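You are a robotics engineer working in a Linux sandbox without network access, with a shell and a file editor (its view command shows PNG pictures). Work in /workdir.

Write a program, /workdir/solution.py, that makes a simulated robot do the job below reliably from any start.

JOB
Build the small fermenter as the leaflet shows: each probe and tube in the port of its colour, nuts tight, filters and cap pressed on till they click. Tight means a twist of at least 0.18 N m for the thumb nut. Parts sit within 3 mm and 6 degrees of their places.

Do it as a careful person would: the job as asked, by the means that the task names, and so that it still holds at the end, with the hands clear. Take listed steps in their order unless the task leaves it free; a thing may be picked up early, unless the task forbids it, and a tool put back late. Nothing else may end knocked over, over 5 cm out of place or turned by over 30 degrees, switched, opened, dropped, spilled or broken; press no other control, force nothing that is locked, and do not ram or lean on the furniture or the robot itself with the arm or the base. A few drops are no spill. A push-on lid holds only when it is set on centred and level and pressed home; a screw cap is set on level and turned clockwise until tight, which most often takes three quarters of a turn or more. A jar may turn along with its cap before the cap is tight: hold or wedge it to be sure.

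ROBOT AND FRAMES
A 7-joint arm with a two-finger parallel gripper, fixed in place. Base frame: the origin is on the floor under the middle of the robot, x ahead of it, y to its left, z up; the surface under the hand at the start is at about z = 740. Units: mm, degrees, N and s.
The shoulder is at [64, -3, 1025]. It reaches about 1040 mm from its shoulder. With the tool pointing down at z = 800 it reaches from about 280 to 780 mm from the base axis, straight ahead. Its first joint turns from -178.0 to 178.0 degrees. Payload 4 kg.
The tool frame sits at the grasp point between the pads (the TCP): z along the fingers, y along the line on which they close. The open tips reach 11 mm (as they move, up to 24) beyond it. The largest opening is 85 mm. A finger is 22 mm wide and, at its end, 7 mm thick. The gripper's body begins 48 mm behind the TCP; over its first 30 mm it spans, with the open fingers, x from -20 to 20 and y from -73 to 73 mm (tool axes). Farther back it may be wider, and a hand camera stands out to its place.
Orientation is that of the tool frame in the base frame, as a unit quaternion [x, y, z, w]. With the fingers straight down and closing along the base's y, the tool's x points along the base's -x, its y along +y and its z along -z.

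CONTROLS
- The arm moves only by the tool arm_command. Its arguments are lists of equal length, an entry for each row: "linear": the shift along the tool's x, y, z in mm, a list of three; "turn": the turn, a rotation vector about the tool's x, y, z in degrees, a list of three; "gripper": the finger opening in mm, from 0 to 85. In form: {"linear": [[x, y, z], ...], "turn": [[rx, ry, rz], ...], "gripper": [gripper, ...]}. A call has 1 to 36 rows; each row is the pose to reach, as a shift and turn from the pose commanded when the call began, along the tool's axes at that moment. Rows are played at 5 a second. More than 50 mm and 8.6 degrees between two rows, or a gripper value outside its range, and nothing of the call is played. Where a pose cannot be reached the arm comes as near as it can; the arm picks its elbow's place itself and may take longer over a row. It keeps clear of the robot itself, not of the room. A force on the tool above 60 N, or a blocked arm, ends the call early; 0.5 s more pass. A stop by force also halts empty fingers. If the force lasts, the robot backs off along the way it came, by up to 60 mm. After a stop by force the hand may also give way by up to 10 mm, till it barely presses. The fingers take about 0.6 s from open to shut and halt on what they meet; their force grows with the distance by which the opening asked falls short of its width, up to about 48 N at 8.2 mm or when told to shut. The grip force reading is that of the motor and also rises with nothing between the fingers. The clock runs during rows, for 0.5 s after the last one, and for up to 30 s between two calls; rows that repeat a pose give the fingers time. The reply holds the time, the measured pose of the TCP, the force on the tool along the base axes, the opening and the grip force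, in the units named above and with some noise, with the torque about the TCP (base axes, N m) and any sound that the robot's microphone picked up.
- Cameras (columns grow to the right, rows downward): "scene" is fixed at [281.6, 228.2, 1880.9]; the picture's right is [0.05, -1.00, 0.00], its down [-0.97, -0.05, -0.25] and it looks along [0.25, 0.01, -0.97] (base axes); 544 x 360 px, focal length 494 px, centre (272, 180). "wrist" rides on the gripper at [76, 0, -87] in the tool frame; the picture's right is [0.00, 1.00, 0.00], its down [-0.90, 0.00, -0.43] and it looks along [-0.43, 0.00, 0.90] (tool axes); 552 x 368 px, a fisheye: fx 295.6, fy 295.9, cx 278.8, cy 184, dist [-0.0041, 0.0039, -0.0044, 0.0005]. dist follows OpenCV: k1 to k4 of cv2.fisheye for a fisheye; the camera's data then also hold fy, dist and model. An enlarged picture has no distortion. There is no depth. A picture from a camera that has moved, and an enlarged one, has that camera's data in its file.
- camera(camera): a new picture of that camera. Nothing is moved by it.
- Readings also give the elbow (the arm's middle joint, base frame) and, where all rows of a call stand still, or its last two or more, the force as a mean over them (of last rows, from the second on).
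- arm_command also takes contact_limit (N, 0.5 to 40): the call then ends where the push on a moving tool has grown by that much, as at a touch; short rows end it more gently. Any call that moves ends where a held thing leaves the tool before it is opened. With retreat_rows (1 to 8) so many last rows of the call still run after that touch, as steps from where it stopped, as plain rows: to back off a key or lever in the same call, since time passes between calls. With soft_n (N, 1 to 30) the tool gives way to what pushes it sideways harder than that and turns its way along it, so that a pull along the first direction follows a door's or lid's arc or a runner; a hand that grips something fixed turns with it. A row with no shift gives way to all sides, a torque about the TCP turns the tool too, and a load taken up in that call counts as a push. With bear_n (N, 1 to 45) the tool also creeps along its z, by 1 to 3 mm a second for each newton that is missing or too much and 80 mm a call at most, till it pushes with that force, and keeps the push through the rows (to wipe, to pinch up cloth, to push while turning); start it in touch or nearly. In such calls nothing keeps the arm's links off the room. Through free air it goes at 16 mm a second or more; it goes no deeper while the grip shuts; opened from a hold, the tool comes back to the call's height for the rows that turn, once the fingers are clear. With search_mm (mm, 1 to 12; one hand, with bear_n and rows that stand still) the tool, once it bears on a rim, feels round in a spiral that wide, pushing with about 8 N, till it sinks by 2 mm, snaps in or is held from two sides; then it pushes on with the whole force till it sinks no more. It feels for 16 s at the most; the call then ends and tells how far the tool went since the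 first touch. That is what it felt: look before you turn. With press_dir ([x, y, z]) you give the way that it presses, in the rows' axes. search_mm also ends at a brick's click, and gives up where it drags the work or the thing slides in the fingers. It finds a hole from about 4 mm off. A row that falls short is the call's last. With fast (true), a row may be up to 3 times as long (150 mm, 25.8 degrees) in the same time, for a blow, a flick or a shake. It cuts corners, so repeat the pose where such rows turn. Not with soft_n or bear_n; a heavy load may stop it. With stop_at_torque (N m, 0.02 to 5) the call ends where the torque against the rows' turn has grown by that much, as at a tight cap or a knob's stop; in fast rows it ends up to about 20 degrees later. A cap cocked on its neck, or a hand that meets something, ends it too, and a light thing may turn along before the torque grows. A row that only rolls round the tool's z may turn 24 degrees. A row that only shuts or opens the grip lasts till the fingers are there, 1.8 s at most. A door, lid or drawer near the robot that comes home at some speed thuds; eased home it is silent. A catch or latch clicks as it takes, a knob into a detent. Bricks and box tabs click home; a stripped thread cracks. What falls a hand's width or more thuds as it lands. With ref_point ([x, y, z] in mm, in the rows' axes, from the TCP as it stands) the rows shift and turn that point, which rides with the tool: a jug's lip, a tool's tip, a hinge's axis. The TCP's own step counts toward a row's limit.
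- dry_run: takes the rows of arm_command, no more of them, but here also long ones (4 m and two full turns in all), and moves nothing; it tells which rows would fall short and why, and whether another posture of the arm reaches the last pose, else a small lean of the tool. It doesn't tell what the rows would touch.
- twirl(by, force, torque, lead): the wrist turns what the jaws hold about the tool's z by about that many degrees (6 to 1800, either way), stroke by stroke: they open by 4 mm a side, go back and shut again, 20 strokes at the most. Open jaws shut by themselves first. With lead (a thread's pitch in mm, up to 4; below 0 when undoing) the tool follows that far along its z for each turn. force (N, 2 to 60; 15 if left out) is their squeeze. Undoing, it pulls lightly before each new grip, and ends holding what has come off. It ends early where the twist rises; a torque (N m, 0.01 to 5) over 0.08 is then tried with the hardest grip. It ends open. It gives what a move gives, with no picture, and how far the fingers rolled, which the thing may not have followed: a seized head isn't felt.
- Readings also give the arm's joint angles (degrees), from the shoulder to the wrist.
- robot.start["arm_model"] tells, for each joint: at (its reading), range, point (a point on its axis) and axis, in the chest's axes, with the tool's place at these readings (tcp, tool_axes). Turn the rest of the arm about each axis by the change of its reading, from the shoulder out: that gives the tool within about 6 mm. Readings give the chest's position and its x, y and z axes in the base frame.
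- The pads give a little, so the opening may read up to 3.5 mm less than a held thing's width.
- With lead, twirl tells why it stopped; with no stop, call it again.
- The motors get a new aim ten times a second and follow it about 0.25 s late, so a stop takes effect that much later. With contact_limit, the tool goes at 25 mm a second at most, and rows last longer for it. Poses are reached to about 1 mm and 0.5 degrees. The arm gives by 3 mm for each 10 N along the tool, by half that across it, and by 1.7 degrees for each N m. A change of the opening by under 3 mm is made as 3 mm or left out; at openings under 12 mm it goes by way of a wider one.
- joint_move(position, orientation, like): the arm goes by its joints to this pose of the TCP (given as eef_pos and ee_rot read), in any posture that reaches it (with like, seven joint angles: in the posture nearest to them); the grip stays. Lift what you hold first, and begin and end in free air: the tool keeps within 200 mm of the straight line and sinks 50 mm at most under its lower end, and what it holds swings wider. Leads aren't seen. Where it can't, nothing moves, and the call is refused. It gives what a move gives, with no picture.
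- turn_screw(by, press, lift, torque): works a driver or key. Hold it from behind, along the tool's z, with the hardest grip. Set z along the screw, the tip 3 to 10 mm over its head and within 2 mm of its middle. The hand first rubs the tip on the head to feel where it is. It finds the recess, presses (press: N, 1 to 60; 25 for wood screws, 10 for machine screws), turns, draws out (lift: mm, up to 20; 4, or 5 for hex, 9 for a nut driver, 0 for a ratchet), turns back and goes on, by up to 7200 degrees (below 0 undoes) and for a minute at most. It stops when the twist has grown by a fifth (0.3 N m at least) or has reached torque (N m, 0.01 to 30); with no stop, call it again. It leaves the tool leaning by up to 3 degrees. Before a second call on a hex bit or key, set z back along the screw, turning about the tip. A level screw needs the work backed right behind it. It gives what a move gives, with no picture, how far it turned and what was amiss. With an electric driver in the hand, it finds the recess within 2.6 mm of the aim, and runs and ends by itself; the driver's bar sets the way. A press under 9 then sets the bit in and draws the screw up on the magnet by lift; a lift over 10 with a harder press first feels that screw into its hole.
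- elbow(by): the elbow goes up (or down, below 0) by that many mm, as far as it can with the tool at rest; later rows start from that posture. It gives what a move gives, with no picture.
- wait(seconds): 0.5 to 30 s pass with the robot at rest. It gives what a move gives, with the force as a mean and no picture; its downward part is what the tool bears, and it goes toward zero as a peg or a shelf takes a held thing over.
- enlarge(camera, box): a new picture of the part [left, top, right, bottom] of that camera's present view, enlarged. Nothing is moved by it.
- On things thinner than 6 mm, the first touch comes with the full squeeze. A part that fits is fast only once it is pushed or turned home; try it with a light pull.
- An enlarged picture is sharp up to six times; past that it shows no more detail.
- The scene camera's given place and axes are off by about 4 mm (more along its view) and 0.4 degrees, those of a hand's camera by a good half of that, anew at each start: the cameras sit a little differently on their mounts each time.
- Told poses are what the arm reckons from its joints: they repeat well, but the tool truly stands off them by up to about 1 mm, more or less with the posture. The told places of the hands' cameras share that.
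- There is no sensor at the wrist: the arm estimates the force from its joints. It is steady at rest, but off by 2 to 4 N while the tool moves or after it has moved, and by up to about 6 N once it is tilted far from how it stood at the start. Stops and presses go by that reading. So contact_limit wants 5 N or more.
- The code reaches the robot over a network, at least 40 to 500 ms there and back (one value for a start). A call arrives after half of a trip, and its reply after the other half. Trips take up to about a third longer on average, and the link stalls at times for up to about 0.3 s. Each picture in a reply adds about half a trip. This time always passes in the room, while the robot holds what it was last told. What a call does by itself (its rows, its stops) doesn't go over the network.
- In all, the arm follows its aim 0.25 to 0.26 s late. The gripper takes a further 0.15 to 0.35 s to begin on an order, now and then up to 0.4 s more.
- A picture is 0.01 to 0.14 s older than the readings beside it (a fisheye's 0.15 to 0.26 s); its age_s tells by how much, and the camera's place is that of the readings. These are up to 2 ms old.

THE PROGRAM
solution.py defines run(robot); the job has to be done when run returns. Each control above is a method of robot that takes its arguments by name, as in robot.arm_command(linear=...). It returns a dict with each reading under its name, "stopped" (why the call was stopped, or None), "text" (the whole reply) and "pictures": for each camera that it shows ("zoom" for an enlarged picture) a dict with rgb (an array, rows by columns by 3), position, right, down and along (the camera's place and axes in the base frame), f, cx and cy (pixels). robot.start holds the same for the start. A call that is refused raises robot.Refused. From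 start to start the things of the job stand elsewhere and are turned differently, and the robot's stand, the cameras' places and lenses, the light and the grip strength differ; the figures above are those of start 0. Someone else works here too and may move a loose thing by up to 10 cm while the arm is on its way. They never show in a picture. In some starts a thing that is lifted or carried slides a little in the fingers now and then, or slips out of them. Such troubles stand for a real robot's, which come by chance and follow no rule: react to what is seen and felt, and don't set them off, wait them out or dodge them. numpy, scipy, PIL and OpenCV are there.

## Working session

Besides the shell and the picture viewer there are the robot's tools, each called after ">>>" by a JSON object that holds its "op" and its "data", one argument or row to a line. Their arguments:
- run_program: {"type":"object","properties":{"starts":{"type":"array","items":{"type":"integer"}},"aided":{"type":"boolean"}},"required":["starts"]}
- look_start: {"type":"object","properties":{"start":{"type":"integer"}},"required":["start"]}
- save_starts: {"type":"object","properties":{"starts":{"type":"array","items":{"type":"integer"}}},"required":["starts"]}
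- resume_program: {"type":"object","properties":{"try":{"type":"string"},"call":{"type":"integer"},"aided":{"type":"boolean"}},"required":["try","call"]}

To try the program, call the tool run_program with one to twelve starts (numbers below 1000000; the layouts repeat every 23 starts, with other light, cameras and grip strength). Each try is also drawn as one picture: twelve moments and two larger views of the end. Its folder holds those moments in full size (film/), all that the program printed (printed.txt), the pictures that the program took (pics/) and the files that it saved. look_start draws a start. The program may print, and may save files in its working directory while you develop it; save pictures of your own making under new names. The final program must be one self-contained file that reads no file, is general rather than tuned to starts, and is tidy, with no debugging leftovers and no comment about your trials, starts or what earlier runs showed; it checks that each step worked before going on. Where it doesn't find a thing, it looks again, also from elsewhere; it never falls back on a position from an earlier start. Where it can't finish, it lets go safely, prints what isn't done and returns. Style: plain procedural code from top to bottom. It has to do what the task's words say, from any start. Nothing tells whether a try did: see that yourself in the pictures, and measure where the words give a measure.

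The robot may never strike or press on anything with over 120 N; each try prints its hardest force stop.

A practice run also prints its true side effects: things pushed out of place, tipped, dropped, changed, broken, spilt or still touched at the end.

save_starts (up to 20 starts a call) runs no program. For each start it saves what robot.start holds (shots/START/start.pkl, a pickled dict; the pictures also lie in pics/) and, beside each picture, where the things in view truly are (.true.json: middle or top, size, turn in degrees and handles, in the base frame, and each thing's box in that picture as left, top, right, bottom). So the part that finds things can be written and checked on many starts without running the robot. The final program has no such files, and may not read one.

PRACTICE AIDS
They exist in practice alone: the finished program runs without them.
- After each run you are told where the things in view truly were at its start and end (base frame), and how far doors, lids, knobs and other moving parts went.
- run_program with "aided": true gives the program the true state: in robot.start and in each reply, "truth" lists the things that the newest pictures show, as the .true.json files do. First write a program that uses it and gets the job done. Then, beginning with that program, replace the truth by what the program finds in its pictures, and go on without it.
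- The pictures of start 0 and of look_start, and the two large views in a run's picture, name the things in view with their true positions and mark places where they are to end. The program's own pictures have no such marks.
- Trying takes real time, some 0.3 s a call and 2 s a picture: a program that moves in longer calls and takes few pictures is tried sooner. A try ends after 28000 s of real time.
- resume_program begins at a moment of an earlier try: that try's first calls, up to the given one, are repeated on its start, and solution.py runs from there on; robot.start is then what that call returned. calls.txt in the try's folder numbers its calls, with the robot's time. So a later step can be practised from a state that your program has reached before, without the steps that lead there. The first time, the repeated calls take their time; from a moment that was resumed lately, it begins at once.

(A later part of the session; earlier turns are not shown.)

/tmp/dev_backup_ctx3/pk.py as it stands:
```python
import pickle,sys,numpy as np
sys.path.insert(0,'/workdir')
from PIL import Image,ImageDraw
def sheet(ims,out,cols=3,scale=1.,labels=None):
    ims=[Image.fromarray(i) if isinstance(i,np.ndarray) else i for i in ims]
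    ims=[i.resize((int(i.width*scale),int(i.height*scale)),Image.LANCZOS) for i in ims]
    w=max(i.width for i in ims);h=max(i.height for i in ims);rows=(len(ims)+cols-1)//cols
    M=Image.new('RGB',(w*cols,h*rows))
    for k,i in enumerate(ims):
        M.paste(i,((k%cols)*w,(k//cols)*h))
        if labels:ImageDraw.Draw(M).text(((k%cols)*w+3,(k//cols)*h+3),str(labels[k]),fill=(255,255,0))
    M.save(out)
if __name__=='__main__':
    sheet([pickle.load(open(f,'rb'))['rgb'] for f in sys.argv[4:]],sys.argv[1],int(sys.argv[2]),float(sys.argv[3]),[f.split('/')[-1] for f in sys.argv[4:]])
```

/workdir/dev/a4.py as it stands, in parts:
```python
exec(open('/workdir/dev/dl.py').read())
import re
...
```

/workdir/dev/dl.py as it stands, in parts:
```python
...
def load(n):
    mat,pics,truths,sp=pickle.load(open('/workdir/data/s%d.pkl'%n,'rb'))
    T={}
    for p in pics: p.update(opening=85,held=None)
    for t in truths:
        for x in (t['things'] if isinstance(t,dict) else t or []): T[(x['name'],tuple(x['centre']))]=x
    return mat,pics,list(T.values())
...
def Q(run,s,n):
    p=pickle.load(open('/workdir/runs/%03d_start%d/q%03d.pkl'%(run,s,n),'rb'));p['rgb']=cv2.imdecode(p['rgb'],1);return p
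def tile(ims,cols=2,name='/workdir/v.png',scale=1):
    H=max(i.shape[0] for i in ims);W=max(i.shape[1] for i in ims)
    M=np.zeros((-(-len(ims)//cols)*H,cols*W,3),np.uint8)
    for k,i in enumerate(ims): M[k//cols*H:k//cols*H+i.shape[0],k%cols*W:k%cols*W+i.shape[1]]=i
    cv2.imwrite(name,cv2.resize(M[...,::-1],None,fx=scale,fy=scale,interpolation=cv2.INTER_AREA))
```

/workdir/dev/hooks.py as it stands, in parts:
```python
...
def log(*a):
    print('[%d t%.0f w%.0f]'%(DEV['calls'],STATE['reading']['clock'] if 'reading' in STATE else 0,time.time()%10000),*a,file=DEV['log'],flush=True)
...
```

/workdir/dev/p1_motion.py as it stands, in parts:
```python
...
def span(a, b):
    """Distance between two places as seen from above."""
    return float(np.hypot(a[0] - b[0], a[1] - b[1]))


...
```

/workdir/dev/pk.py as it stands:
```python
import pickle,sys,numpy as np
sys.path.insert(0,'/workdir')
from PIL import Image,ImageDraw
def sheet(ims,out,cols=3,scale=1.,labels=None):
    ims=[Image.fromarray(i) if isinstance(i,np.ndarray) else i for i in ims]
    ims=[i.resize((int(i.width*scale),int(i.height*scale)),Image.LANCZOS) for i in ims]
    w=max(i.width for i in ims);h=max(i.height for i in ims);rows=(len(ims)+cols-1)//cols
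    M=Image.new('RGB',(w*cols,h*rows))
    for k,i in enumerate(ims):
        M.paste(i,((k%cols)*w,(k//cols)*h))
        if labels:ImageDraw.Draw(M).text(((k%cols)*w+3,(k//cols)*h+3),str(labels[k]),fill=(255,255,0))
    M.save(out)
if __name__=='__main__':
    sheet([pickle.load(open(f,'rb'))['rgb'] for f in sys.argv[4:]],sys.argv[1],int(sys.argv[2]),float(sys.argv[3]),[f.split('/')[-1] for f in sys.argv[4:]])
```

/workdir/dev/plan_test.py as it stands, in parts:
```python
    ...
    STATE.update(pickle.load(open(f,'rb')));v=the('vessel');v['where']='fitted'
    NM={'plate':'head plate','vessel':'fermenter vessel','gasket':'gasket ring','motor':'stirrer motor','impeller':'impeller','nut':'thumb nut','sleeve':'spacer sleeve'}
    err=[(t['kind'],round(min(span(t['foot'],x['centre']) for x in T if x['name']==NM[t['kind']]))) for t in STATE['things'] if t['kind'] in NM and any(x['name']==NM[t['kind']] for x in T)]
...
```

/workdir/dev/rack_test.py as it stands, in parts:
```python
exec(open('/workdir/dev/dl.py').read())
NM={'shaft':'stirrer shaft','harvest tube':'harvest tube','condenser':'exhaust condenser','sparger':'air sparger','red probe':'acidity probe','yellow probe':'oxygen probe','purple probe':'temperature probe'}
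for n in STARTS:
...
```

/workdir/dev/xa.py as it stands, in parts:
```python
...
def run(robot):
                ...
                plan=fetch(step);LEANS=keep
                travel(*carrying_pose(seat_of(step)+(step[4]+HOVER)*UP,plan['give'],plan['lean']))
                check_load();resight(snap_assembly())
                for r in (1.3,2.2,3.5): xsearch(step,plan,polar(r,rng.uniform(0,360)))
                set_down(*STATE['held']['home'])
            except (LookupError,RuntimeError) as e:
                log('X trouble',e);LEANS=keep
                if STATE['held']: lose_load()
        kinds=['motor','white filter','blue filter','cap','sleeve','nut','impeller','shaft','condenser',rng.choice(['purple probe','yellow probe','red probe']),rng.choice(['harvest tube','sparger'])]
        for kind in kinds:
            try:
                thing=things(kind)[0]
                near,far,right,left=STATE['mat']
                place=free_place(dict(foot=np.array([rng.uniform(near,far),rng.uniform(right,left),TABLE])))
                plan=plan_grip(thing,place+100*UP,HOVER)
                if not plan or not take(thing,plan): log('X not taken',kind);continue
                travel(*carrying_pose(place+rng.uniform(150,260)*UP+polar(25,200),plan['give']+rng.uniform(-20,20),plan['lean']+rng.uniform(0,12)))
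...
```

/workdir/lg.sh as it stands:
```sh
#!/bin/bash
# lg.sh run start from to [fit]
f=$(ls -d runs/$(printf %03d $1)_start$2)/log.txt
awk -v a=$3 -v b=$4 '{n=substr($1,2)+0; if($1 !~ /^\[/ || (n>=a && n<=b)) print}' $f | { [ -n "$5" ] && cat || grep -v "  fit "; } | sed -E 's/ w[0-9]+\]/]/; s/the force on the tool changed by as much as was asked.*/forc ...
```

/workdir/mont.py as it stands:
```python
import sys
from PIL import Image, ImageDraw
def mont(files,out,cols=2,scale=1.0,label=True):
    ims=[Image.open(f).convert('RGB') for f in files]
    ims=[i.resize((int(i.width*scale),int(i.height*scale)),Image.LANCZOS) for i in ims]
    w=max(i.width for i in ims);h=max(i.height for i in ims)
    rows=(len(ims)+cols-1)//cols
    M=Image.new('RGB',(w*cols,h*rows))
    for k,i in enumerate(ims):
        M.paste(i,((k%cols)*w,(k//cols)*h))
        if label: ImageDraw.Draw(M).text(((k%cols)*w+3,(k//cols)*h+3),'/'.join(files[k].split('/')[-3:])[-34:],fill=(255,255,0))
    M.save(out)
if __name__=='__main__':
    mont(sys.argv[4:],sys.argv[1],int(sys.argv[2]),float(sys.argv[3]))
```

```bash
cd /workdir; for s in 0 1 2 3 4 5 7 10; do echo "== $s"; grep -E "\] X (lean|after|lifted|trouble)" runs/027_start$s/log.txt | sed -E 's/ w[0-9]+\]/]/; s/  +/ /g' | cut -c1-210; done
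```

```text
== 0
[77 t157] X lean 0 aside [-0.56 -1.17 0. ] after feel [-0.51 0.48 -0.14]
[78 t164] X after search [-0.95 0.03 -0.42] aim-pos [0. 0. 0.] t 7.5 stopped stopped in row 4: it sank and bears again, or is held from two sides; the commanded pose is now the measured one
[79 t167] X lifted 30 [ 0.3 -0.1 29.8] aim-pos [-0.3 0.1 0.2]
[83 t173] X lean 0 aside [2.15 0.49 0. ] after feel [1.97 0.71 8.91]
[84 t177] X after search [-0.98 -0.38 -0.19] aim-pos [0. 0. 0.] t 4.4 stopped stopped in row 4: it sank and bears again, or is held from two sides; the commanded pose is now the measured one
[85 t180] X lifted 30 [-0.1 -0.3 30.3] aim-pos [ 0.1 0.3 -0.3]
[89 t186] X lean 0 aside [1.47 3.17 0. ] after feel [1.84 3.62 8.67]
[90 t191] X after search [-1.24 -0.49 -0.33] aim-pos [0. 0. 0.] t 5.4 stopped stopped in row 4: it sank and bears again, or is held from two sides; the commanded pose is now the measured one
[91 t194] X lifted 30 [ 0.1 0.6 29.8] aim-pos [-0.1 -0.6 0.2]
[118 t246] X lean 25 aside [-1.27 0.29 0. ] after feel [-1.19 0.16 8.92]
[119 t252] X after search [ 0.14 4.68 -0.34] aim-pos [0. 0. 0.] t 5.7 stopped stopped in row 4: it sank and bears again, or is held from two sides; the commanded pose is now the measured one
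[120 t254] X lifted 30 [ 0. -0.2 30.3] aim-pos [ 0. 0.2 -0.3]
[124 t260] X lean 25 aside [ 0.33 -2.18 0. ] after feel [ 1.04 -2.1 8.83]
[125 t267] X after search [ 0.49 4.32 -0.25] aim-pos [0. 0. 0.] t 6.9 stopped stopped in row 4: it sank and bears again, or is held from two sides; the commanded pose is now the measured one
[126 t270] X lifted 30 [ 0.1 0.1 30.2] aim-pos [-0.1 -0.1 -0.2]
[130 t276] X lean 25 aside [3.32 1.11 0. ] after feel [3.89 1.86 8.71]
[131 t281] X after search [ 0.25 4.09 -0.27] aim-pos [0. 0. 0.] t 5.3 stopped stopped in row 4: it sank and bears again, or is held from two sides; the commanded pose is now the measured one
[132 t284] X lifted 30 [ 0.5 0.5 30.2] aim-pos [-0.5 -0.5 -0.2]
== 1
[81 t162] X lean -8 aside [ 0.55 -1.18 0. ] after feel [ 0.34 -0.84 -0.49]
[82 t172] X after search [-1.53 0.76 -0.79] aim-pos [0. 0. 0.] t 10.9 stopped stopped in row 4: it sank and bears again, or is held from two sides; the commanded pose is now the measured one
[83 t175] X lifted 30 [-2.6 -3.7 10.5] aim-pos [ 2.6 3.7 19.5]
[87 t182] X lean -8 aside [-1.33 1.75 0. ] after feel [-0.56 4.16 3.44]
[88 t190] X after search [ 1.09 6.91 -0.71] aim-pos [0. 0. 0.] t 8.4 stopped stopped in row 4: it sank and bears again, or is held from two sides; the commanded pose is now the measured one
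[89 t193] X lifted 30 [-2.6 -1.6 4.3] aim-pos [ 2.6 1.6 25.7]
[93 t200] X lean -8 aside [3.09 1.64 0. ] after feel [3.64 4.37 2.34]
[94 t208] X after search [ 4.15 6.98 -0.81] aim-pos [0. 0. 0.] t 8.4 stopped stopped in row 4: it sank and bears again, or is held from two sides; the commanded pose is now the measured one
[95 t211] X lifted 30 [-2. -0.8 2.7] aim-pos [0. 0. 0.]
[98 t218] X trouble the nut slipped out of the fingers
[112 t271] X trouble the arm did not get where it was sent
[223 t463] X trouble the arm did not get where it was sent
[234 t481] X trouble the shaft slipped out of the fingers
== 2
[79 t169] X lean 0 aside [-1.22 0.46 0. ] after feel [-0.81 0.17 -0.59]
[80 t176] X after search [-0.56 0.19 -0.68] aim-pos [0. 0. 0.] t 7.7 stopped stopped in row 4: it sank and bears again, or is held from two sides; the commanded pose is now the measured one
[81 t179] X lifted 30 [ 0. 0.1 30.5] aim-pos [ 0. -0.1 -0.5]
[85 t186] X lean 0 aside [0.32 2.18 0. ] after feel [1.1 2.14 8.17]
[86 t191] X after search [-0.72 0.06 -0.53] aim-pos [0. 0. 0.] t 5.3 stopped stopped in row 4: it sank and bears again, or is held from two sides; the commanded pose is now the measured one
[87 t194] X lifted 30 [ 0. 0.2 29.8] aim-pos [ 0. -0.2 0.2]
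[91 t201] X lean 0 aside [-3.42 -0.72 0. ] after feel [-2.33 -0.53 6.82]
[92 t205] X after search [-1.59 0.03 -0.58] aim-pos [0. 0. 0.] t 3.9 stopped stopped in row 4: it sank and bears again, or is held from two sides; the commanded pose is now the measured one
[93 t207] X lifted 30 [ 0. 0.5 30. ] aim-pos [ 0. -0.5 0. ]
[111 t243] X trouble the nut slipped out of the fingers
== 3
[77 t159] X lean 0 aside [0.53 1.19 0. ] after feel [-0.17 0.06 6.57]
[78 t162] X after search [-0.54 -0.59 -0.64] aim-pos [0. 0. 0.] t 3.0 stopped stopped in row 4: it sank and bears again, or is held from two sides; the commanded pose is now the measured one
[79 t164] X lifted 30 [ 0.1 0.2 29.8] aim-pos [-0.1 -0.2 0.2]
[83 t171] X lean 0 aside [-1.09 -1.91 0. ] after feel [-0.81 -0.43 -0.27]
[84 t178] X after search [-0.58 -0.92 -0.78] aim-pos [0. 0. 0.] t 6.9 stopped stopped in row 4: it sank and bears again, or is held from two sides; the commanded pose is now the measured one
[85 t180] X lifted 30 [ 0.2 0.5 29.6] aim-pos [-0.2 -0.5 0.4]
[89 t186] X lean 0 aside [ 1.1 -3.32 0. ] after feel [ 1.9 -3.51 8.39]
[90 t192] X after search [-0.51 -0.41 -0.91] aim-pos [0. 0. 0.] t 5.5 stopped stopped in row 4: it sank and bears again, or is held from two sides; the commanded pose is now the measured one
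[91 t194] X lifted 30 [-3.7 -3.1 6.6] aim-pos [ 3.7 3.1 23.4]
[104 t224] X trouble the arm did not get where it was sent
[117 t270] X trouble the arm did not get where it was sent
[165 t349] X trouble the blue filter slipped out of the fingers
[221 t450] X trouble the arm did not get where it was sent
== 4
[77 t190] X lean 0 aside [ 0.74 -1.07 0. ] after feel [ 1.08 -1.19 7.7 ]
[78 t195] X after search [-1.17 -0.24 -0.4 ] aim-pos [0. 0. 0.] t 5.0 stopped stopped in row 4: it sank and bears again, or is held from two sides; the commanded pose is now the measured one
[79 t198] X lifted 30 [ 0.6 -0.3 30.3] aim-pos [-0.6 0.3 -0.3]
[83 t206] X lean 0 aside [ 0.41 -2.16 0. ] after feel [-0.48 -1.72 7.06]
[84 t209] X after search [-1.4 -0.57 -0.44] aim-pos [0. 0. 0.] t 3.3 stopped stopped in row 4: it sank and bears again, or is held from two sides; the commanded pose is now the measured one
[85 t212] X lifted 30 [ 0.2 -0.3 29.9] aim-pos [-0.2 0.3 0.1]
[89 t219] X lean 0 aside [3.22 1.38 0. ] after feel [3.3 1.79 8.39]
[90 t226] X after search [-1.8 -0.16 -0.41] aim-pos [0. 0. 0.] t 7.1 stopped stopped in row 4: it sank and bears again, or is held from two sides; the commanded pose is now the measured one
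[91 t229] X lifted 30 [-0.4 0.2 29.7] aim-pos [ 0.4 -0.2 0.3]
[118 t290] X lean 25 aside [ 0.37 -1.25 0. ] after feel [ 0.21 -0.5 6.87]
[119 t294] X after search [-0.49 0.32 -0.33] aim-pos [0. 0. 0.] t 4.3 stopped stopped in row 4: it sank and bears again, or is held from two sides; the commanded pose is now the measured one
[120 t297] X lifted 30 [-0.2 -0.5 30.1] aim-pos [ 0.2 0.5 -0.1]
[124 t304] X lean 25 aside [-0.5 2.14 0. ] after feel [-0.42 1.49 7. ]
[125 t310] X after search [-0.35 0.64 -0.23] aim-pos [0. 0. 0.] t 5.2 stopped stopped in row 4: it sank and bears again, or is held from two sides; the commanded pose is now the measured one
[126 t313] X lifted 30 [ 0.6 0.2 29.7] aim-pos [-0.6 -0.2 0.3]
[130 t320] X lean 25 aside [ 1.06 -3.34 0. ] after feel [ 1.01 -3.66 8.46]
[131 t328] X after search [-0.27 0.94 -0.28] aim-pos [0. 0. 0.] t 7.9 stopped stopped in row 4: it sank and bears again, or is held from two sides; the commanded pose is now the measured one
[132 t331] X lifted 30 [ 0.3 -0.2 29.6] aim-pos [-0.3 0.2 0.4]
== 5
[77 t158] X lean 0 aside [-1.22 -0.44 0. ] after feel [-0.71 0.44 -0.69]
[78 t176] X after search [-4.71 -2.31 -1.79] aim-pos [3.62 2.01 0.59] t 17.3 stopped None
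[79 t178] X lifted 30 [-1.3 3.3 14.7] aim-pos [ 4.92 -1.29 15.89]
[83 t185] X lean 0 aside [-0.96 1.98 0. ] after feel [1.07 0.83 9.11]
[84 t196] X after search [ 1.2 8.66 -28.85] aim-pos [0. 0. 0.] t 10.6 stopped stopped in row 4: it sank and bears again, or is held from two sides; the commanded pose is now the measured one
[85 t199] X lifted 30 [ 0.2 -0.5 29.9] aim-pos [-0.2 0.5 0.1]
[89 t206] X lean 0 aside [2.6 2.34 0. ] after feel [ 2.91 2.6 -1.42]
[90 t212] X after search [ 1.13 8.43 -29.3 ] aim-pos [0. 0. 0.] t 6.3 stopped stopped in row 4: it sank and bears again, or is held from two sides; the commanded pose is now the measured one
[91 t215] X lifted 30 [ 0.3 0. 30. ] aim-pos [-0.3 0. 0. ]
[118 t267] X lean 25 aside [ 1.26 -0.32 0. ] after feel [ 0.97 -0.29 -1.25]
[119 t281] X after search [ 0.07 0.01 -81.43] aim-pos [0. 0. 0.] t 13.9 stopped None
[120 t283] X lifted 30 [ 0.2 0.4 29.8] aim-pos [-0.2 -0.4 0.2]
[124 t292] X lean 25 aside [-0.22 -2.19 0. ] after feel [-0.69 -2.52 -0.71]
[125 t303] X after search [ -1.55 -1.39 -81.33] aim-pos [0. 0. 0.] t 11.1 stopped None
[126 t306] X lifted 30 [-0.2 -0.5 29.9] aim-pos [0.2 0.5 0.1]
[130 t314] X lean 25 aside [ 1.59 -3.12 0. ] after feel [ 1.43 -2.99 -1.48]
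[131 t326] X after search [ 1.04 -1.35 -81.49] aim-pos [0. 0. 0.] t 11.9 stopped None
[132 t328] X lifted 30 [-0.1 0. 30.3] aim-pos [ 0.1 0. -0.3]
== 7
[77 t170] X lean 0 aside [-0.11 1.3 0. ] after feel [-0.88 1.46 7.18]
[78 t175] X after search [-1.81 -0.31 -0.32] aim-pos [0. 0. 0.] t 4.3 stopped stopped in row 4: it sank and bears again, or is held from two sides; the commanded pose is now the measured one
[79 t177] X lifted 30 [-0.1 0.5 30. ] aim-pos [ 0.1 -0.5 0. ]
[83 t184] X lean 0 aside [1.04 1.94 0. ] after feel [1.48 1.4 8.47]
[84 t189] X after search [-1.97 -0.49 -0.23] aim-pos [0. 0. 0.] t 4.9 stopped stopped in row 4: it sank and bears again, or is held from two sides; the commanded pose is now the measured one
[85 t192] X lifted 30 [ 0.7 -0.1 29.9] aim-pos [-0.7 0.1 0.1]
[89 t199] X lean 0 aside [ 0.82 -3.4 0. ] after feel [ 0.41 -3.47 8.56]
[90 t204] X after search [-1.16 -0.66 -0.14] aim-pos [0. 0. 0.] t 5.1 stopped stopped in row 4: it sank and bears again, or is held from two sides; the commanded pose is now the measured one
[91 t207] X lifted 30 [ 0.1 0.1 29.6] aim-pos [-0.1 -0.1 0.4]
[118 t262] X lean 25 aside [-0.81 -1.02 0. ] after feel [-0.71 -0.77 -0.19]
[119 t279] X after search [ 2.03 -2.79 -0.83] aim-pos [-2.39 1.53 -0.31] t 17.4 stopped None
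[120 t282] X lifted 30 [-9.6 11. 9.8] aim-pos [ 7.21 -9.47 19.89]
[124 t290] X lean 25 aside [ 1.46 -1.64 0. ] after feel [11.59 1.03 27.2 ]
[125 t306] X after search [ 9.43 7.5 27.72] aim-pos [-7.02 -9.03 -0.5 ] t 16.9 stopped None
[126 t309] X lifted 30 [-3.8 -0.9 3.7] aim-pos [-3.22 -8.13 25.8 ]
[130 t316] X lean 25 aside [-3.5 0.15 0. ] after feel [ 4.23 2.7 34.64]
[131 t320] X after search [16.32 5.49 25.96] aim-pos [0. 0. 0.] t 3.8 stopped stopped in row 4: it sank and bears again, or is held from two sides; the commanded pose is now the measured one
[132 t324] X lifted 30 [-2.2 -1.4 2. ] aim-pos [0. 0. 0.]
[145 t382] X trouble the arm did not get where it was sent
== 10
[88 t195] X lean -8 aside [-1.14 0.62 0. ] after feel [ 0.52 -0.8 -0.26]
[89 t212] X after search [ 0.61 -3.34 -1.46] aim-pos [-1.61 3.75 0.27] t 17.3 stopped None
[90 t215] X lifted 30 [ 0.4 2.7 22.5] aim-pos [-2.01 1.05 7.77]
[94 t222] X lean -8 aside [ 1.97 -0.99 0. ] after feel [ 1.77 -2.29 6.77]
[95 t229] X after search [ 0.93 -3.42 -0.72] aim-pos [0. 0. 0.] t 6.7 stopped stopped in row 4: it sank and bears again, or is held from two sides; the commanded pose is now the measured one
[96 t232] X lifted 30 [ 0.5 0.2 29.5] aim-pos [-0.5 -0.2 0.5]
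[100 t238] X lean -8 aside [-0.52 3.46 0. ] after feel [-0.45 2.89 8.35]
[101 t244] X after search [ 0.73 -3.86 -0.74] aim-pos [0. 0. 0.] t 6.4 stopped stopped in row 4: it sank and bears again, or is held from two sides; the commanded pose is now the measured one
[102 t247] X lifted 30 [ 0. -0.4 29.5] aim-pos [0. 0.4 0.5]
[129 t307] X lean 25 aside [1.21 0.48 0. ] after feel [1.51 0.49 7.97]
[130 t312] X after search [-0.49 0.12 -0.09] aim-pos [0. 0. 0.] t 4.6 stopped stopped in row 4: it sank and bears again, or is held from two sides; the commanded pose is now the measured one
[131 t314] X lifted 30 [ 0.2 -0.1 30.4] aim-pos [-0.2 0.1 -0.4]
[135 t321] X lean 25 aside [-0.82 2.04 0. ] after feel [-0.5 1.87 7.38]
[136 t326] X after search [-1.65 1.11 0.12] aim-pos [0. 0. 0.] t 4.8 stopped stopped in row 4: it sank and bears again, or is held from two sides; the commanded pose is now the measured one
[137 t328] X lifted 30 [ 0.1 0.2 29.6] aim-pos [-0.1 -0.2 0.4]
[141 t335] X lean 25 aside [-0.69 -3.43 0. ] after feel [-0. -3.3 8.64]
[142 t340] X after search [-1.59 1.31 -0.06] aim-pos [0. 0. 0.] t 5.7 stopped stopped in row 4: it sank and bears again, or is held from two sides; the commanded pose is now the measured one
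[143 t343] X lifted 30 [ 0.1 0. 29.8] aim-pos [-0.1 0. 0.2]
```

```bash
cd /workdir; grep -h "search_mm" runs/027_start0/log.txt runs/027_start3/log.txt | sed -E "s/'press_dir': \[[^]]*\]//; s/  +/ /g" | cut -c1-520
```

```text
[78 t157 w9127] arm_command {'bear_n': 12.0, 'search_mm': 4.0, } pos [549.6 110.6 894.1] F [-1.5, 1.8, 1.4] M [-0.25, -0.21, 0.06] op 26.0 the tool went since the first touch: [-1.3, -0.8, -0.2] | stopped in row 4: it sank and bears again, or is held from two sides; the commanded pose is now the measured one
[84 t173 w9141] arm_command {'bear_n': 12.0, 'search_mm': 4.0, } pos [549.4 110.1 894. ] F [0.6, 1.1, 0.6] M [-0.1, -0.02, 0.03] op 26.0 the tool went since the first touch: [-3.3, -1.0, -9.0] | stopped in row 4: it sank and bears again, or is held from two sides; the commanded pose is now the measured one
[90 t186 w9156] arm_command {'bear_n': 12.0, 'search_mm': 4.0, } pos [549. 110.2 893.7] F [-1.1, 1.3, -0.7] M [-0.27, -0.33, 0.08] op 25.6 the tool went since the first touch: [-3.3, -3.9, -9.0] | stopped in row 4: it sank and bears again, or is held from two sides; the commanded pose is now the measured one
[119 t246 w9204] arm_command {'bear_n': 12.0, 'search_mm': 4.0, } pos [670.1 151.2 895.7] F [1.3, 0.0, 0.2] M [-0.18, -0.1, 0.12] op 25.6 the tool went since the first touch: [0.7, 4.4, -9.1] | stopped in row 4: it sank and bears again, or is held from two sides; the commanded pose is now the measured one
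[125 t260 w9220] arm_command {'bear_n': 12.0, 'search_mm': 4.0, } pos [670.3 150.7 895.6] F [0.6, 1.7, 1.8] M [-0.34, -0.01, 0.03] op 25.6 the tool went since the first touch: [-0.8, 6.2, -9.0] | stopped in row 4: it sank and bears again, or is held from two sides; the commanded pose is now the measured one
[131 t276 w9234] arm_command {'bear_n': 12.0, 'search_mm': 4.0, } pos [670. 150.8 895.3] F [0.5, 1.0, -0.1] M [-0.33, -0.17, -0.03] op 25.6 the tool went since the first touch: [-3.6, 2.7, -9.0] | stopped in row 4: it sank and bears again, or is held from two sides; the commanded pose is now the measured one
[78 t159 w9135] arm_command {'bear_n': 12.0, 'search_mm': 4.0, } pos [680. 198.8 894.2] F [2.2, 0.8, 1.5] M [-0.15, 0.35, 0.15] op 26.1 the tool went since the first touch: [-0.8, -0.8, -7.0] | stopped in row 4: it sank and bears again, or is held from two sides; the commanded pose is now the measured one
[84 t171 w9152] arm_command {'bear_n': 12.0, 'search_mm': 4.0, } pos [679.1 198.3 894. ] F [2.0, 0.3, 2.7] M [0.06, 0.21, 0.15] op 25.5 the tool went since the first touch: [-0.6, 0.0, -0.1] | stopped in row 4: it sank and bears again, or is held from two sides; the commanded pose is now the measured one
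[90 t186 w9167] arm_command {'bear_n': 12.0, 'search_mm': 4.0, } pos [679. 198.8 893.6] F [0.9, 0.8, 2.1] M [-0.14, 0.02, 0.24] op 25.5 the tool went since the first touch: [-2.1, 3.1, -9.3] | stopped in row 4: it sank and bears again, or is held from two sides; the commanded pose is now the measured one
```

```bash
cd /workdir; ./lg.sh 27 3 90 106 | cut -c1-230; cat > dev/a5.py <<'E'
import re,glob,pickle,numpy as np,sys
np.set_printoptions(suppress=True,precision=2,linewidth=200)
R=[]
for d in sorted(glob.glob('runs/02[467]_*')):
    L=open(d+'/log.txt').read().split('\n');kind=None
    for i,l in enumerate(L):
        m=re.search(r'take (.*) -> True',l)
        if m: kind=m.group(1);first=True
        if 'check_load' in l and kind=='nut' and first and 'resight' in L[i+2]:
            first=False
            m=re.search(r'fit f(\d+)_\d+ \[(.*?)\] d',L[i-2]);n=int(m.group(1));f=np.array(m.group(2).split(),float)
            m=re.search(r'fit f(\d+)_\d+ \[(.*?)\] d.* yaw (\S+) s (.*)',L[i+1]);v=np.array(m.group(2).split(),float)
            p=pickle.load(open(d+'/q%03d.pkl'%n,'rb'));T=p['truth'] or []
            tn=[t for t in T if 'nut' in t['name'] and t['centre'][2]>890];tv=[t for t in T if 'vessel' in t['name']];tp=[t for t in T if 'plate' in t['name'] and t['centre'][2]>800]
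            if not tn or not tv: continue
            F=p['F'];h=F[:2,0]/np.linalg.norm(F[:2,0]);s=np.array([-h[1],h[0]]);B=np.array([h,s])
            en=f+[0,0,7.5]-tn[0]['centre'];ev=v[:2]-tv[0]['centre'][:2]
            R.append([d[5:8]=='027',*(B@en[:2]),en[2],*(B@ev),*(B@(v[:2]-tp[0]['centre'][:2]) if tp else [np.nan]*2),(float(m.group(3))-tv[0]['yaw']+90+180)%360-180,*en[:2],*ev])
R=np.array(R,float)
print('nut(cam,side,z) vessel(cam,side) plate(cam,side) yaw nut(x,y) vessel(x,y)')
for k in (0,1): r=R[R[:,0]==k,1:];print(len(r),np.nanmedian(r,0),np.nanmean(r,0),np.nanstd(r,0),sep='\n')
E
python dev/a5.py 2>/dev/null
```

```text
[90 t186] {'bear_n': 12.0, 'search_mm': 4.0, 'press_dir': [-0.0637898107103443, -0.0023358241933484868, 0.9979606224570567]} pos [679. 198.8 893.6] F [0.9, 0.8, 2.1] M [-0.14, 0.02, 0.24] op 25.5 the 
[90 t192] X after search [-0.51 -0.41 -0.91] aim-pos [0. 0. 0.] t 5.5 stopped stopped in row 4: it sank and bears again, or is held from two sides; the commanded pose is now the measured one
[91 t192] {} pos [675.3 195.7 900.2] F [0.0, -1.5, -16.2] M [0.2, 0.35, 0.11] op 25.2 
[91 t194] X lifted 30 [-3.7 -3.1 6.6] aim-pos [ 3.7 3.1 23.4]
[92 t194] {} pos [671.4 197.2 905. ] F [3.3, 2.0, -9.3] M [0.06, 0.13, 0.09] op 25.2 stops so far: 1 | stopped in row 2: the arm was blocked; the commanded pose is now the measured one
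[94 t200] {} pos [408.4 141.9 872. ] F [-0.6, 0.8, -10.1] M [-0.06, 0.27, 0.11] op 24.9 stops so far: 2, the hardest at 189 N | stopped in row 5: the force on the tool passed its limit at 189 N (the r
[98 t208] {} pos [407.6 134.6 828.9] F [0.8, -0.4, 3.1] M [0.11, 0.14, 0.16] op 24.9 stops so far: 3, the hardest at 189 N | stopped in row 6: the force on the tool passed its limit at 64 N (the readi
[102 t218] {} pos [409.3 134.9 827.9] F [1.3, -0.8, 2.6] M [0.12, 0.18, 0.05] op 24.9 stops so far: 4, the hardest at 189 N | stopped in row 6: the force on the tool passed its limit at 70 N (the read
[104 t224] X trouble the arm did not get where it was sent
[104 t224] plan_grip nut -> {'cost': 5.6, 'lean': 25.0, 'offset': (0, 0), 'take': 260.0, 'give': 50.0, 'fall': 0.0}
nut(cam,side,z) vessel(cam,side) plate(cam,side) yaw nut(x,y) vessel(x,y)
38
[-0.23  0.09  0.11 -0.05 -0.23 -0.25 -0.06  0.   -0.21  0.07  0.22 -0.1 ]
[-0.15 -0.05  0.06  0.1  -0.15 -0.24 -0.1  -0.02 -0.21  0.01  0.24  0.04]
[0.85 0.63 0.49 0.88 0.99 0.58 0.57 0.4  0.53 0.91 0.97 0.89]
11
[-0.5  -0.32 -0.23 -0.2  -0.06   nan   nan  0.2  -0.23 -0.31 -0.07 -0.07]
[-0.44 -0.16 -0.3   2.75  1.79   nan   nan  0.65 -0.31 -0.23  1.97  2.63]
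[0.69 0.42 0.28 9.5  6.05  nan  nan 2.58 0.74 0.42 6.8  8.98]
```

```bash
cd /workdir; ./lg.sh 27 0 103 117 fit | cut -c1-170; ./lg.sh 27 10 78 88 fit | cut -c1-170; python mont.py v.png 2 1 $(ls runs/027_start0/f11[23]_*.jpg | tail -2) $(ls runs/027_start10/f08[23]_*.jpg | tail -2)
```

```text
[104 t220] fit f104_046 [397.75 189.01 740. ] d [ 0.48 -1.25 0. ] tilt [0. 0.] yaw 0.0 s 0.63
[106 t222] {'cl': 8.0} pos [401.2 187. 769.7] F [2.1, -0.7, -0.8] M [0.25, 0.34, 0.13] op 40.4 
[109 t227] take nut -> True
[113 t238] fit f113_047 [674.1 155.21 897.93] d [-0.07 0.57 -0.26] tilt [-0.17 -0.15] yaw -139.4 s 0.62
[113 t238] fit f113_048 [674.07 155.24 897.85] d [-0.04 0.04 -0.7 ] tilt [-0.17 -0.34] yaw -139.3 s 0.63
[113 t238] check_load -> (True, array([-8.7 , -0.54, 28. ]), array([ 23.88, 0.11, -52.09]))
[114 t238] fit f114_049 [602.94 159.93 740. ] d [ 0.22 -1.95 0. ] tilt [0. 0.] yaw 170.1 s 0.72
[114 t238] resight -> True
[116 t241] fit f116_050 [672.79 147.04 898.23] d [-0.03 0.02 -0. ] tilt [-0.07 -0.34] yaw -139.3 s 0.63
[116 t241] fit f116_051 [672.79 146.97 898.14] d [-0.02 -0.07 -0.7 ] tilt [-0.14 -0.04] yaw -139.4 s 0.63
[116 t241] check_load -> (True, array([-8.72, -0.57, 28. ]), array([ 23.94, 0.32, -52.06]))
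[79 t176] take nut -> True
[83 t186] fit f083_037 [733.58 43.54 897.41] d [ 0.75 -0.92 -0.46] tilt [-0.12 0.58] yaw 120.0 s 0.62
[83 t186] fit f083_038 [733.73 43.43 897.25] d [ 0.15 -0.11 -0.16] tilt [-0.34 0.62] yaw 120.0 s 0.62
[83 t186] check_load -> (True, array([ 2.75, -0.04, 29.16]), array([ -7.32, 0.3 , -56.83]))
[84 t186] fit f084_039 [680.82 94.03 740. ] d [0.21 0.38 0. ] tilt [0. 0.] yaw -93.6 s 0.67
[84 t186] resight -> True
[86 t190] fit f086_040 [732.44 45.1 898.12] d [ 0.12 -0.08 -0.1 ] tilt [-0.07 0.1 ] yaw 120.0 s 0.61
[86 t190] fit f086_041 [732.46 45.09 898.09] d [ 0.02 -0.01 -0.03] tilt [-0.08 0.07] yaw 120.0 s 0.61
[86 t190] check_load -> (True, array([ 2.62, 0. , 29.27]), array([ -7.14, 0.19, -56.85]))
[88 t193] {'cl': 9.0} pos [732.6 44.4 896.1] F [3.9, -1.4, 0.0] M [0.03, 0.08, 0.07] op 25.3 
[88 t195] X lean -8 aside [-1.14 0.62 0. ] after feel [ 0.52 -0.8 -0.26]
```

View /workdir/v.png

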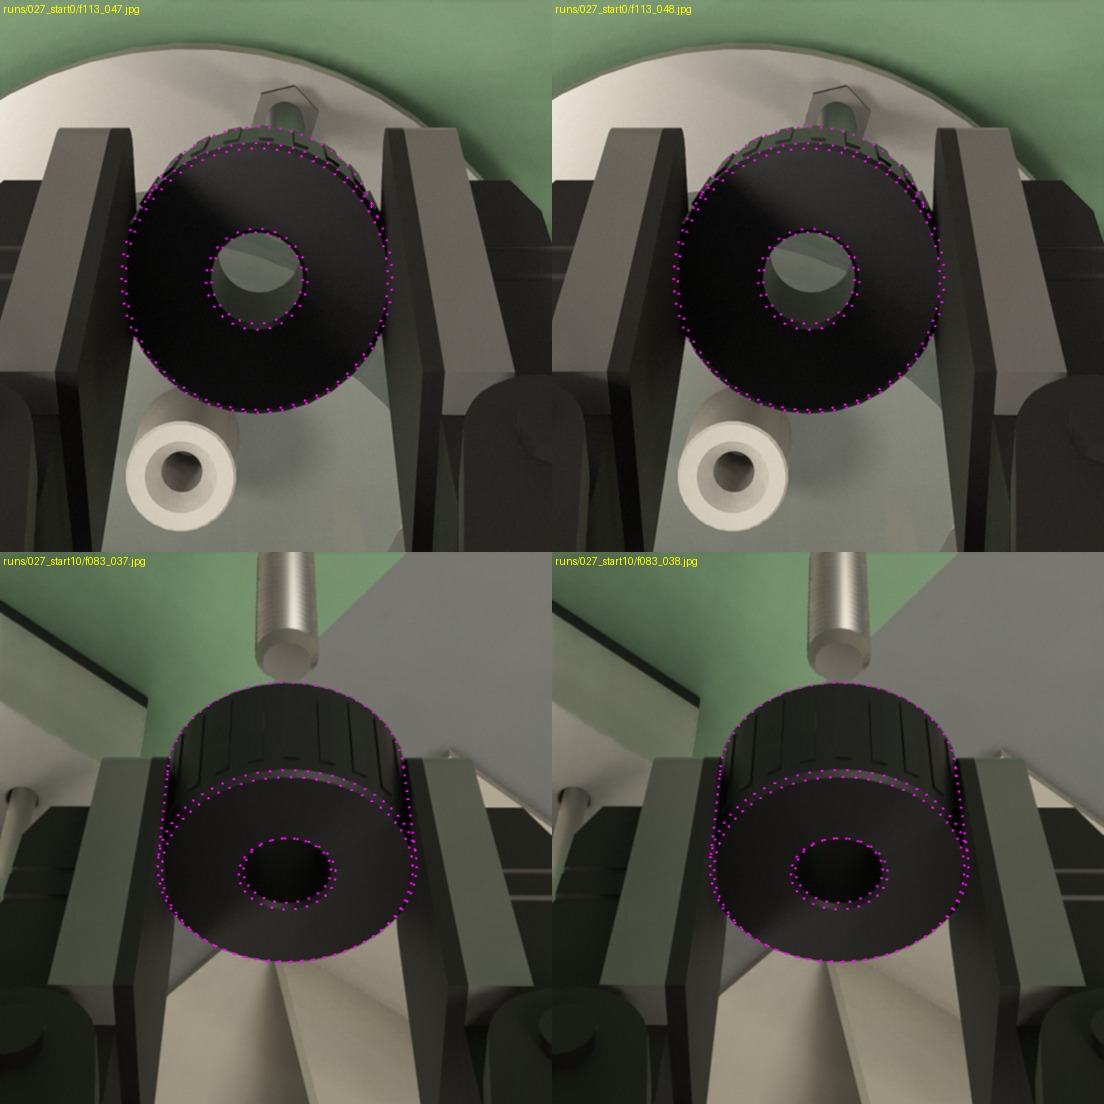

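```bash
cd /workdir
cat > dev/a6.py <<'E'
import re,glob,pickle,numpy as np,sys
np.set_printoptions(suppress=True,precision=2,linewidth=200)
R=[]
for d in sorted(glob.glob('runs/02[46]_*')):
    L=open(d+'/log.txt').read().split('\n');step=-1
    for i,l in enumerate(L):
        m=re.search(r'==== step (\d+) (.*)',l)
        if m: step=int(m.group(1))
        if '] resight' in l:
            m=re.search(r'fit f(\d+)_\d+ \[(.*?)\] d \[(.*?)\].* yaw (\S+) s (.*)',L[i-1]);n=int(m.group(1));v=np.array(m.group(2).split(),float);dd=np.array(m.group(3).split(),float)
            p=pickle.load(open(d+'/q%03d.pkl'%n,'rb'));tv=[t for t in p['truth'] or [] if 'vessel' in t['name']]
            if not tv: continue
            e=np.linalg.norm(v[:2]-tv[0]['centre'][:2]);ey=(float(m.group(4))-tv[0]['yaw']+90+180)%360-180
            R.append([step,float(m.group(5)),np.linalg.norm(dd),e,ey])
            if e>2.8 or abs(ey)>1.3 or float(m.group(5))<0.36: print(d[5:],n,'step',step,'s',m.group(5),'moved %.1f err %.1f yaw %.1f'%(np.linalg.norm(dd),e,ey),p['held'],'lean %.0f'%np.degrees(np.arccos(-p['F'][2,2])))
R=np.array(R);print(len(R),'score pct',np.percentile(R[:,1],[1,5,25,50,75]),'moved',np.percentile(R[:,2],[50,90,99]),'err',np.percentile(R[:,3],[50,90,99]))
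E
python dev/a6.py
```

```text
026_start3 411 step 7 s 0.64 moved 0.4 err 0.6 yaw -1.3 None lean 0
026_start3 520 step 9 s 0.70 moved 0.3 err 1.0 yaw -1.4 purple probe lean 16
026_start3 525 step 9 s 0.68 moved 0.2 err 1.2 yaw -1.4 None lean 16
026_start3 562 step 11 s 0.61 moved 0.7 err 1.4 yaw -1.3 red probe lean 15
026_start7 440 step 8 s 0.32 moved 4.1 err 1.8 yaw -4.6 nut lean 41
026_start7 475 step 8 s 0.37 moved 0.7 err 2.0 yaw -5.3 None lean 16
026_start8 562 step 12 s 0.66 moved 0.8 err 0.9 yaw -1.4 condenser lean 7
026_start9 210 step 6 s 0.47 moved 0.6 err 2.8 yaw 0.0 None lean 9
922 score pct [0.43 0.51 0.59 0.63 0.66] moved [0.31 0.74 2.15] err [0.92 1.73 2.3 ]
```

```bash
cd /workdir; cat > dev/a7.py <<'E'
exec(open('/workdir/dev/dl.py').read())
import re
NAMES={'motor':'stirrer motor','white filter':'exhaust filter','blue filter':'air filter','cap':'cap','sleeve':'spacer sleeve','nut':'thumb nut','impeller':'impeller','shaft':'stirrer shaft','condenser':'exhaust condenser','purple probe':'temperature','yellow probe':'oxygen','red probe':'acidity','harvest tube':'harvest tube','sparger':'air sparger'}
D=[]
for s in (0,1,2,3,4,5,7,10):
    L=open('runs/027_start%d/log.txt'%s).read().split('\n')
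    for i,l in enumerate(L):
        m=re.search(r'X dropped (.*?) \[(.*?)\] call (\d+)',l)
        if not m: continue
        kind,place,n=m.group(1),np.array(m.group(2).split(),float),int(m.group(3))
        c=[x for x in L[i+1:i+4] if 'X close' in x]
        p=Q(27,s,n);T=[t for t in p['truth'] if NAMES[kind] in t['name'] and not any(span(t['centre'],o['foot'])<6 and o['where']=='loose' for o in p['things'])]
        t=min(T,key=lambda t:span(t['centre'],place)) if T else None
        D.append((s,kind,n,int(c[0].split()[-1]) if c else None,place,t))
pickle.dump(D,open('data/drops.pkl','wb'))
for k in NAMES: print(k,[(s,t and (round(span(t['centre'],pl)),int(t['centre'][2]-740),t.get('tilt'))) for s,kind,n,c,pl,t in D if kind==k])
ims=[]
for s,kind,n,c,pl,t in sorted(D,key=lambda d:list(NAMES).index(d[1])):
    if c and t and span(t['centre'],pl)<130 and kind not in('nut','impeller'):
        p=Q(27,s,c);im=cv2.resize(p['rgb'],(200,200),interpolation=cv2.INTER_AREA);cv2.putText(im,'%d %d %s'%(s,c,t.get('tilt')),(3,14),0,.45,(255,255,0));ims.append(im)
tile(ims,7)
E
python dev/a7.py
```

```text
motor [(0, (55, 19, 90)), (1, (48, 19, 90)), (2, (53, 19, 90)), (3, (64, 19, 90)), (4, (434, 19, 90)), (5, (68, 19, 90)), (10, (30, 19, 90))]
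white filter [(0, None), (1, None), (2, None), (3, None), (4, None), (5, None), (10, None)]
blue filter [(0, None), (1, None), (2, None), (4, None), (5, None), (7, None), (10, None)]
cap [(0, None), (2, None), (4, None), (5, None), (7, None), (10, None)]
sleeve [(0, (45, 9, 90)), (1, (223, 9, 90)), (3, (7, 10, 0)), (4, (1, 10, 0)), (5, (249, 9, 90)), (7, (59, 9, 90)), (10, (25, 220, 0))]
nut [(0, (264, 13, 90)), (1, (26, 209, 0)), (2, (96, 7, 0)), (3, (309, 23, 0)), (4, None), (5, None), (10, None)]
impeller [(0, (43, 9, 0)), (2, (313, 14, 151)), (4, (9, 9, 0)), (5, (284, 20, 90)), (10, (433, 9, 0))]
shaft [(0, (85, 4, 90)), (2, (64, 4, 90)), (3, (76, 4, 90)), (4, (86, 4, 90)), (5, (95, 4, 90)), (7, (63, 4, 90)), (10, (248, 72, 0))]
condenser [(0, (21, 48, 0)), (1, (148, 53, 0)), (2, (63, 12, 90)), (3, (60, 12, 90)), (4, (52, 12, 90)), (5, (77, 12, 90)), (7, (50, 12, 90)), (10, (173, 53, 0))]
purple probe [(4, (58, 8, 88)), (7, (2, 56, 0))]
yellow probe [(1, (757, 61, 0)), (2, (428, -661, 121)), (5, (52, 8, 88))]
red probe [(0, (74, 8, 88)), (3, (63, 8, 88)), (10, (299, 61, 0))]
harvest tube [(1, (657, 63, 0)), (3, (17, 7, 86)), (4, (74, 7, 86)), (5, (10, 7, 86))]
sparger [(0, (47, 7, 87)), (2, (26, 7, 87)), (7, (13, 7, 87)), (10, (503, 71, 1))]
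```

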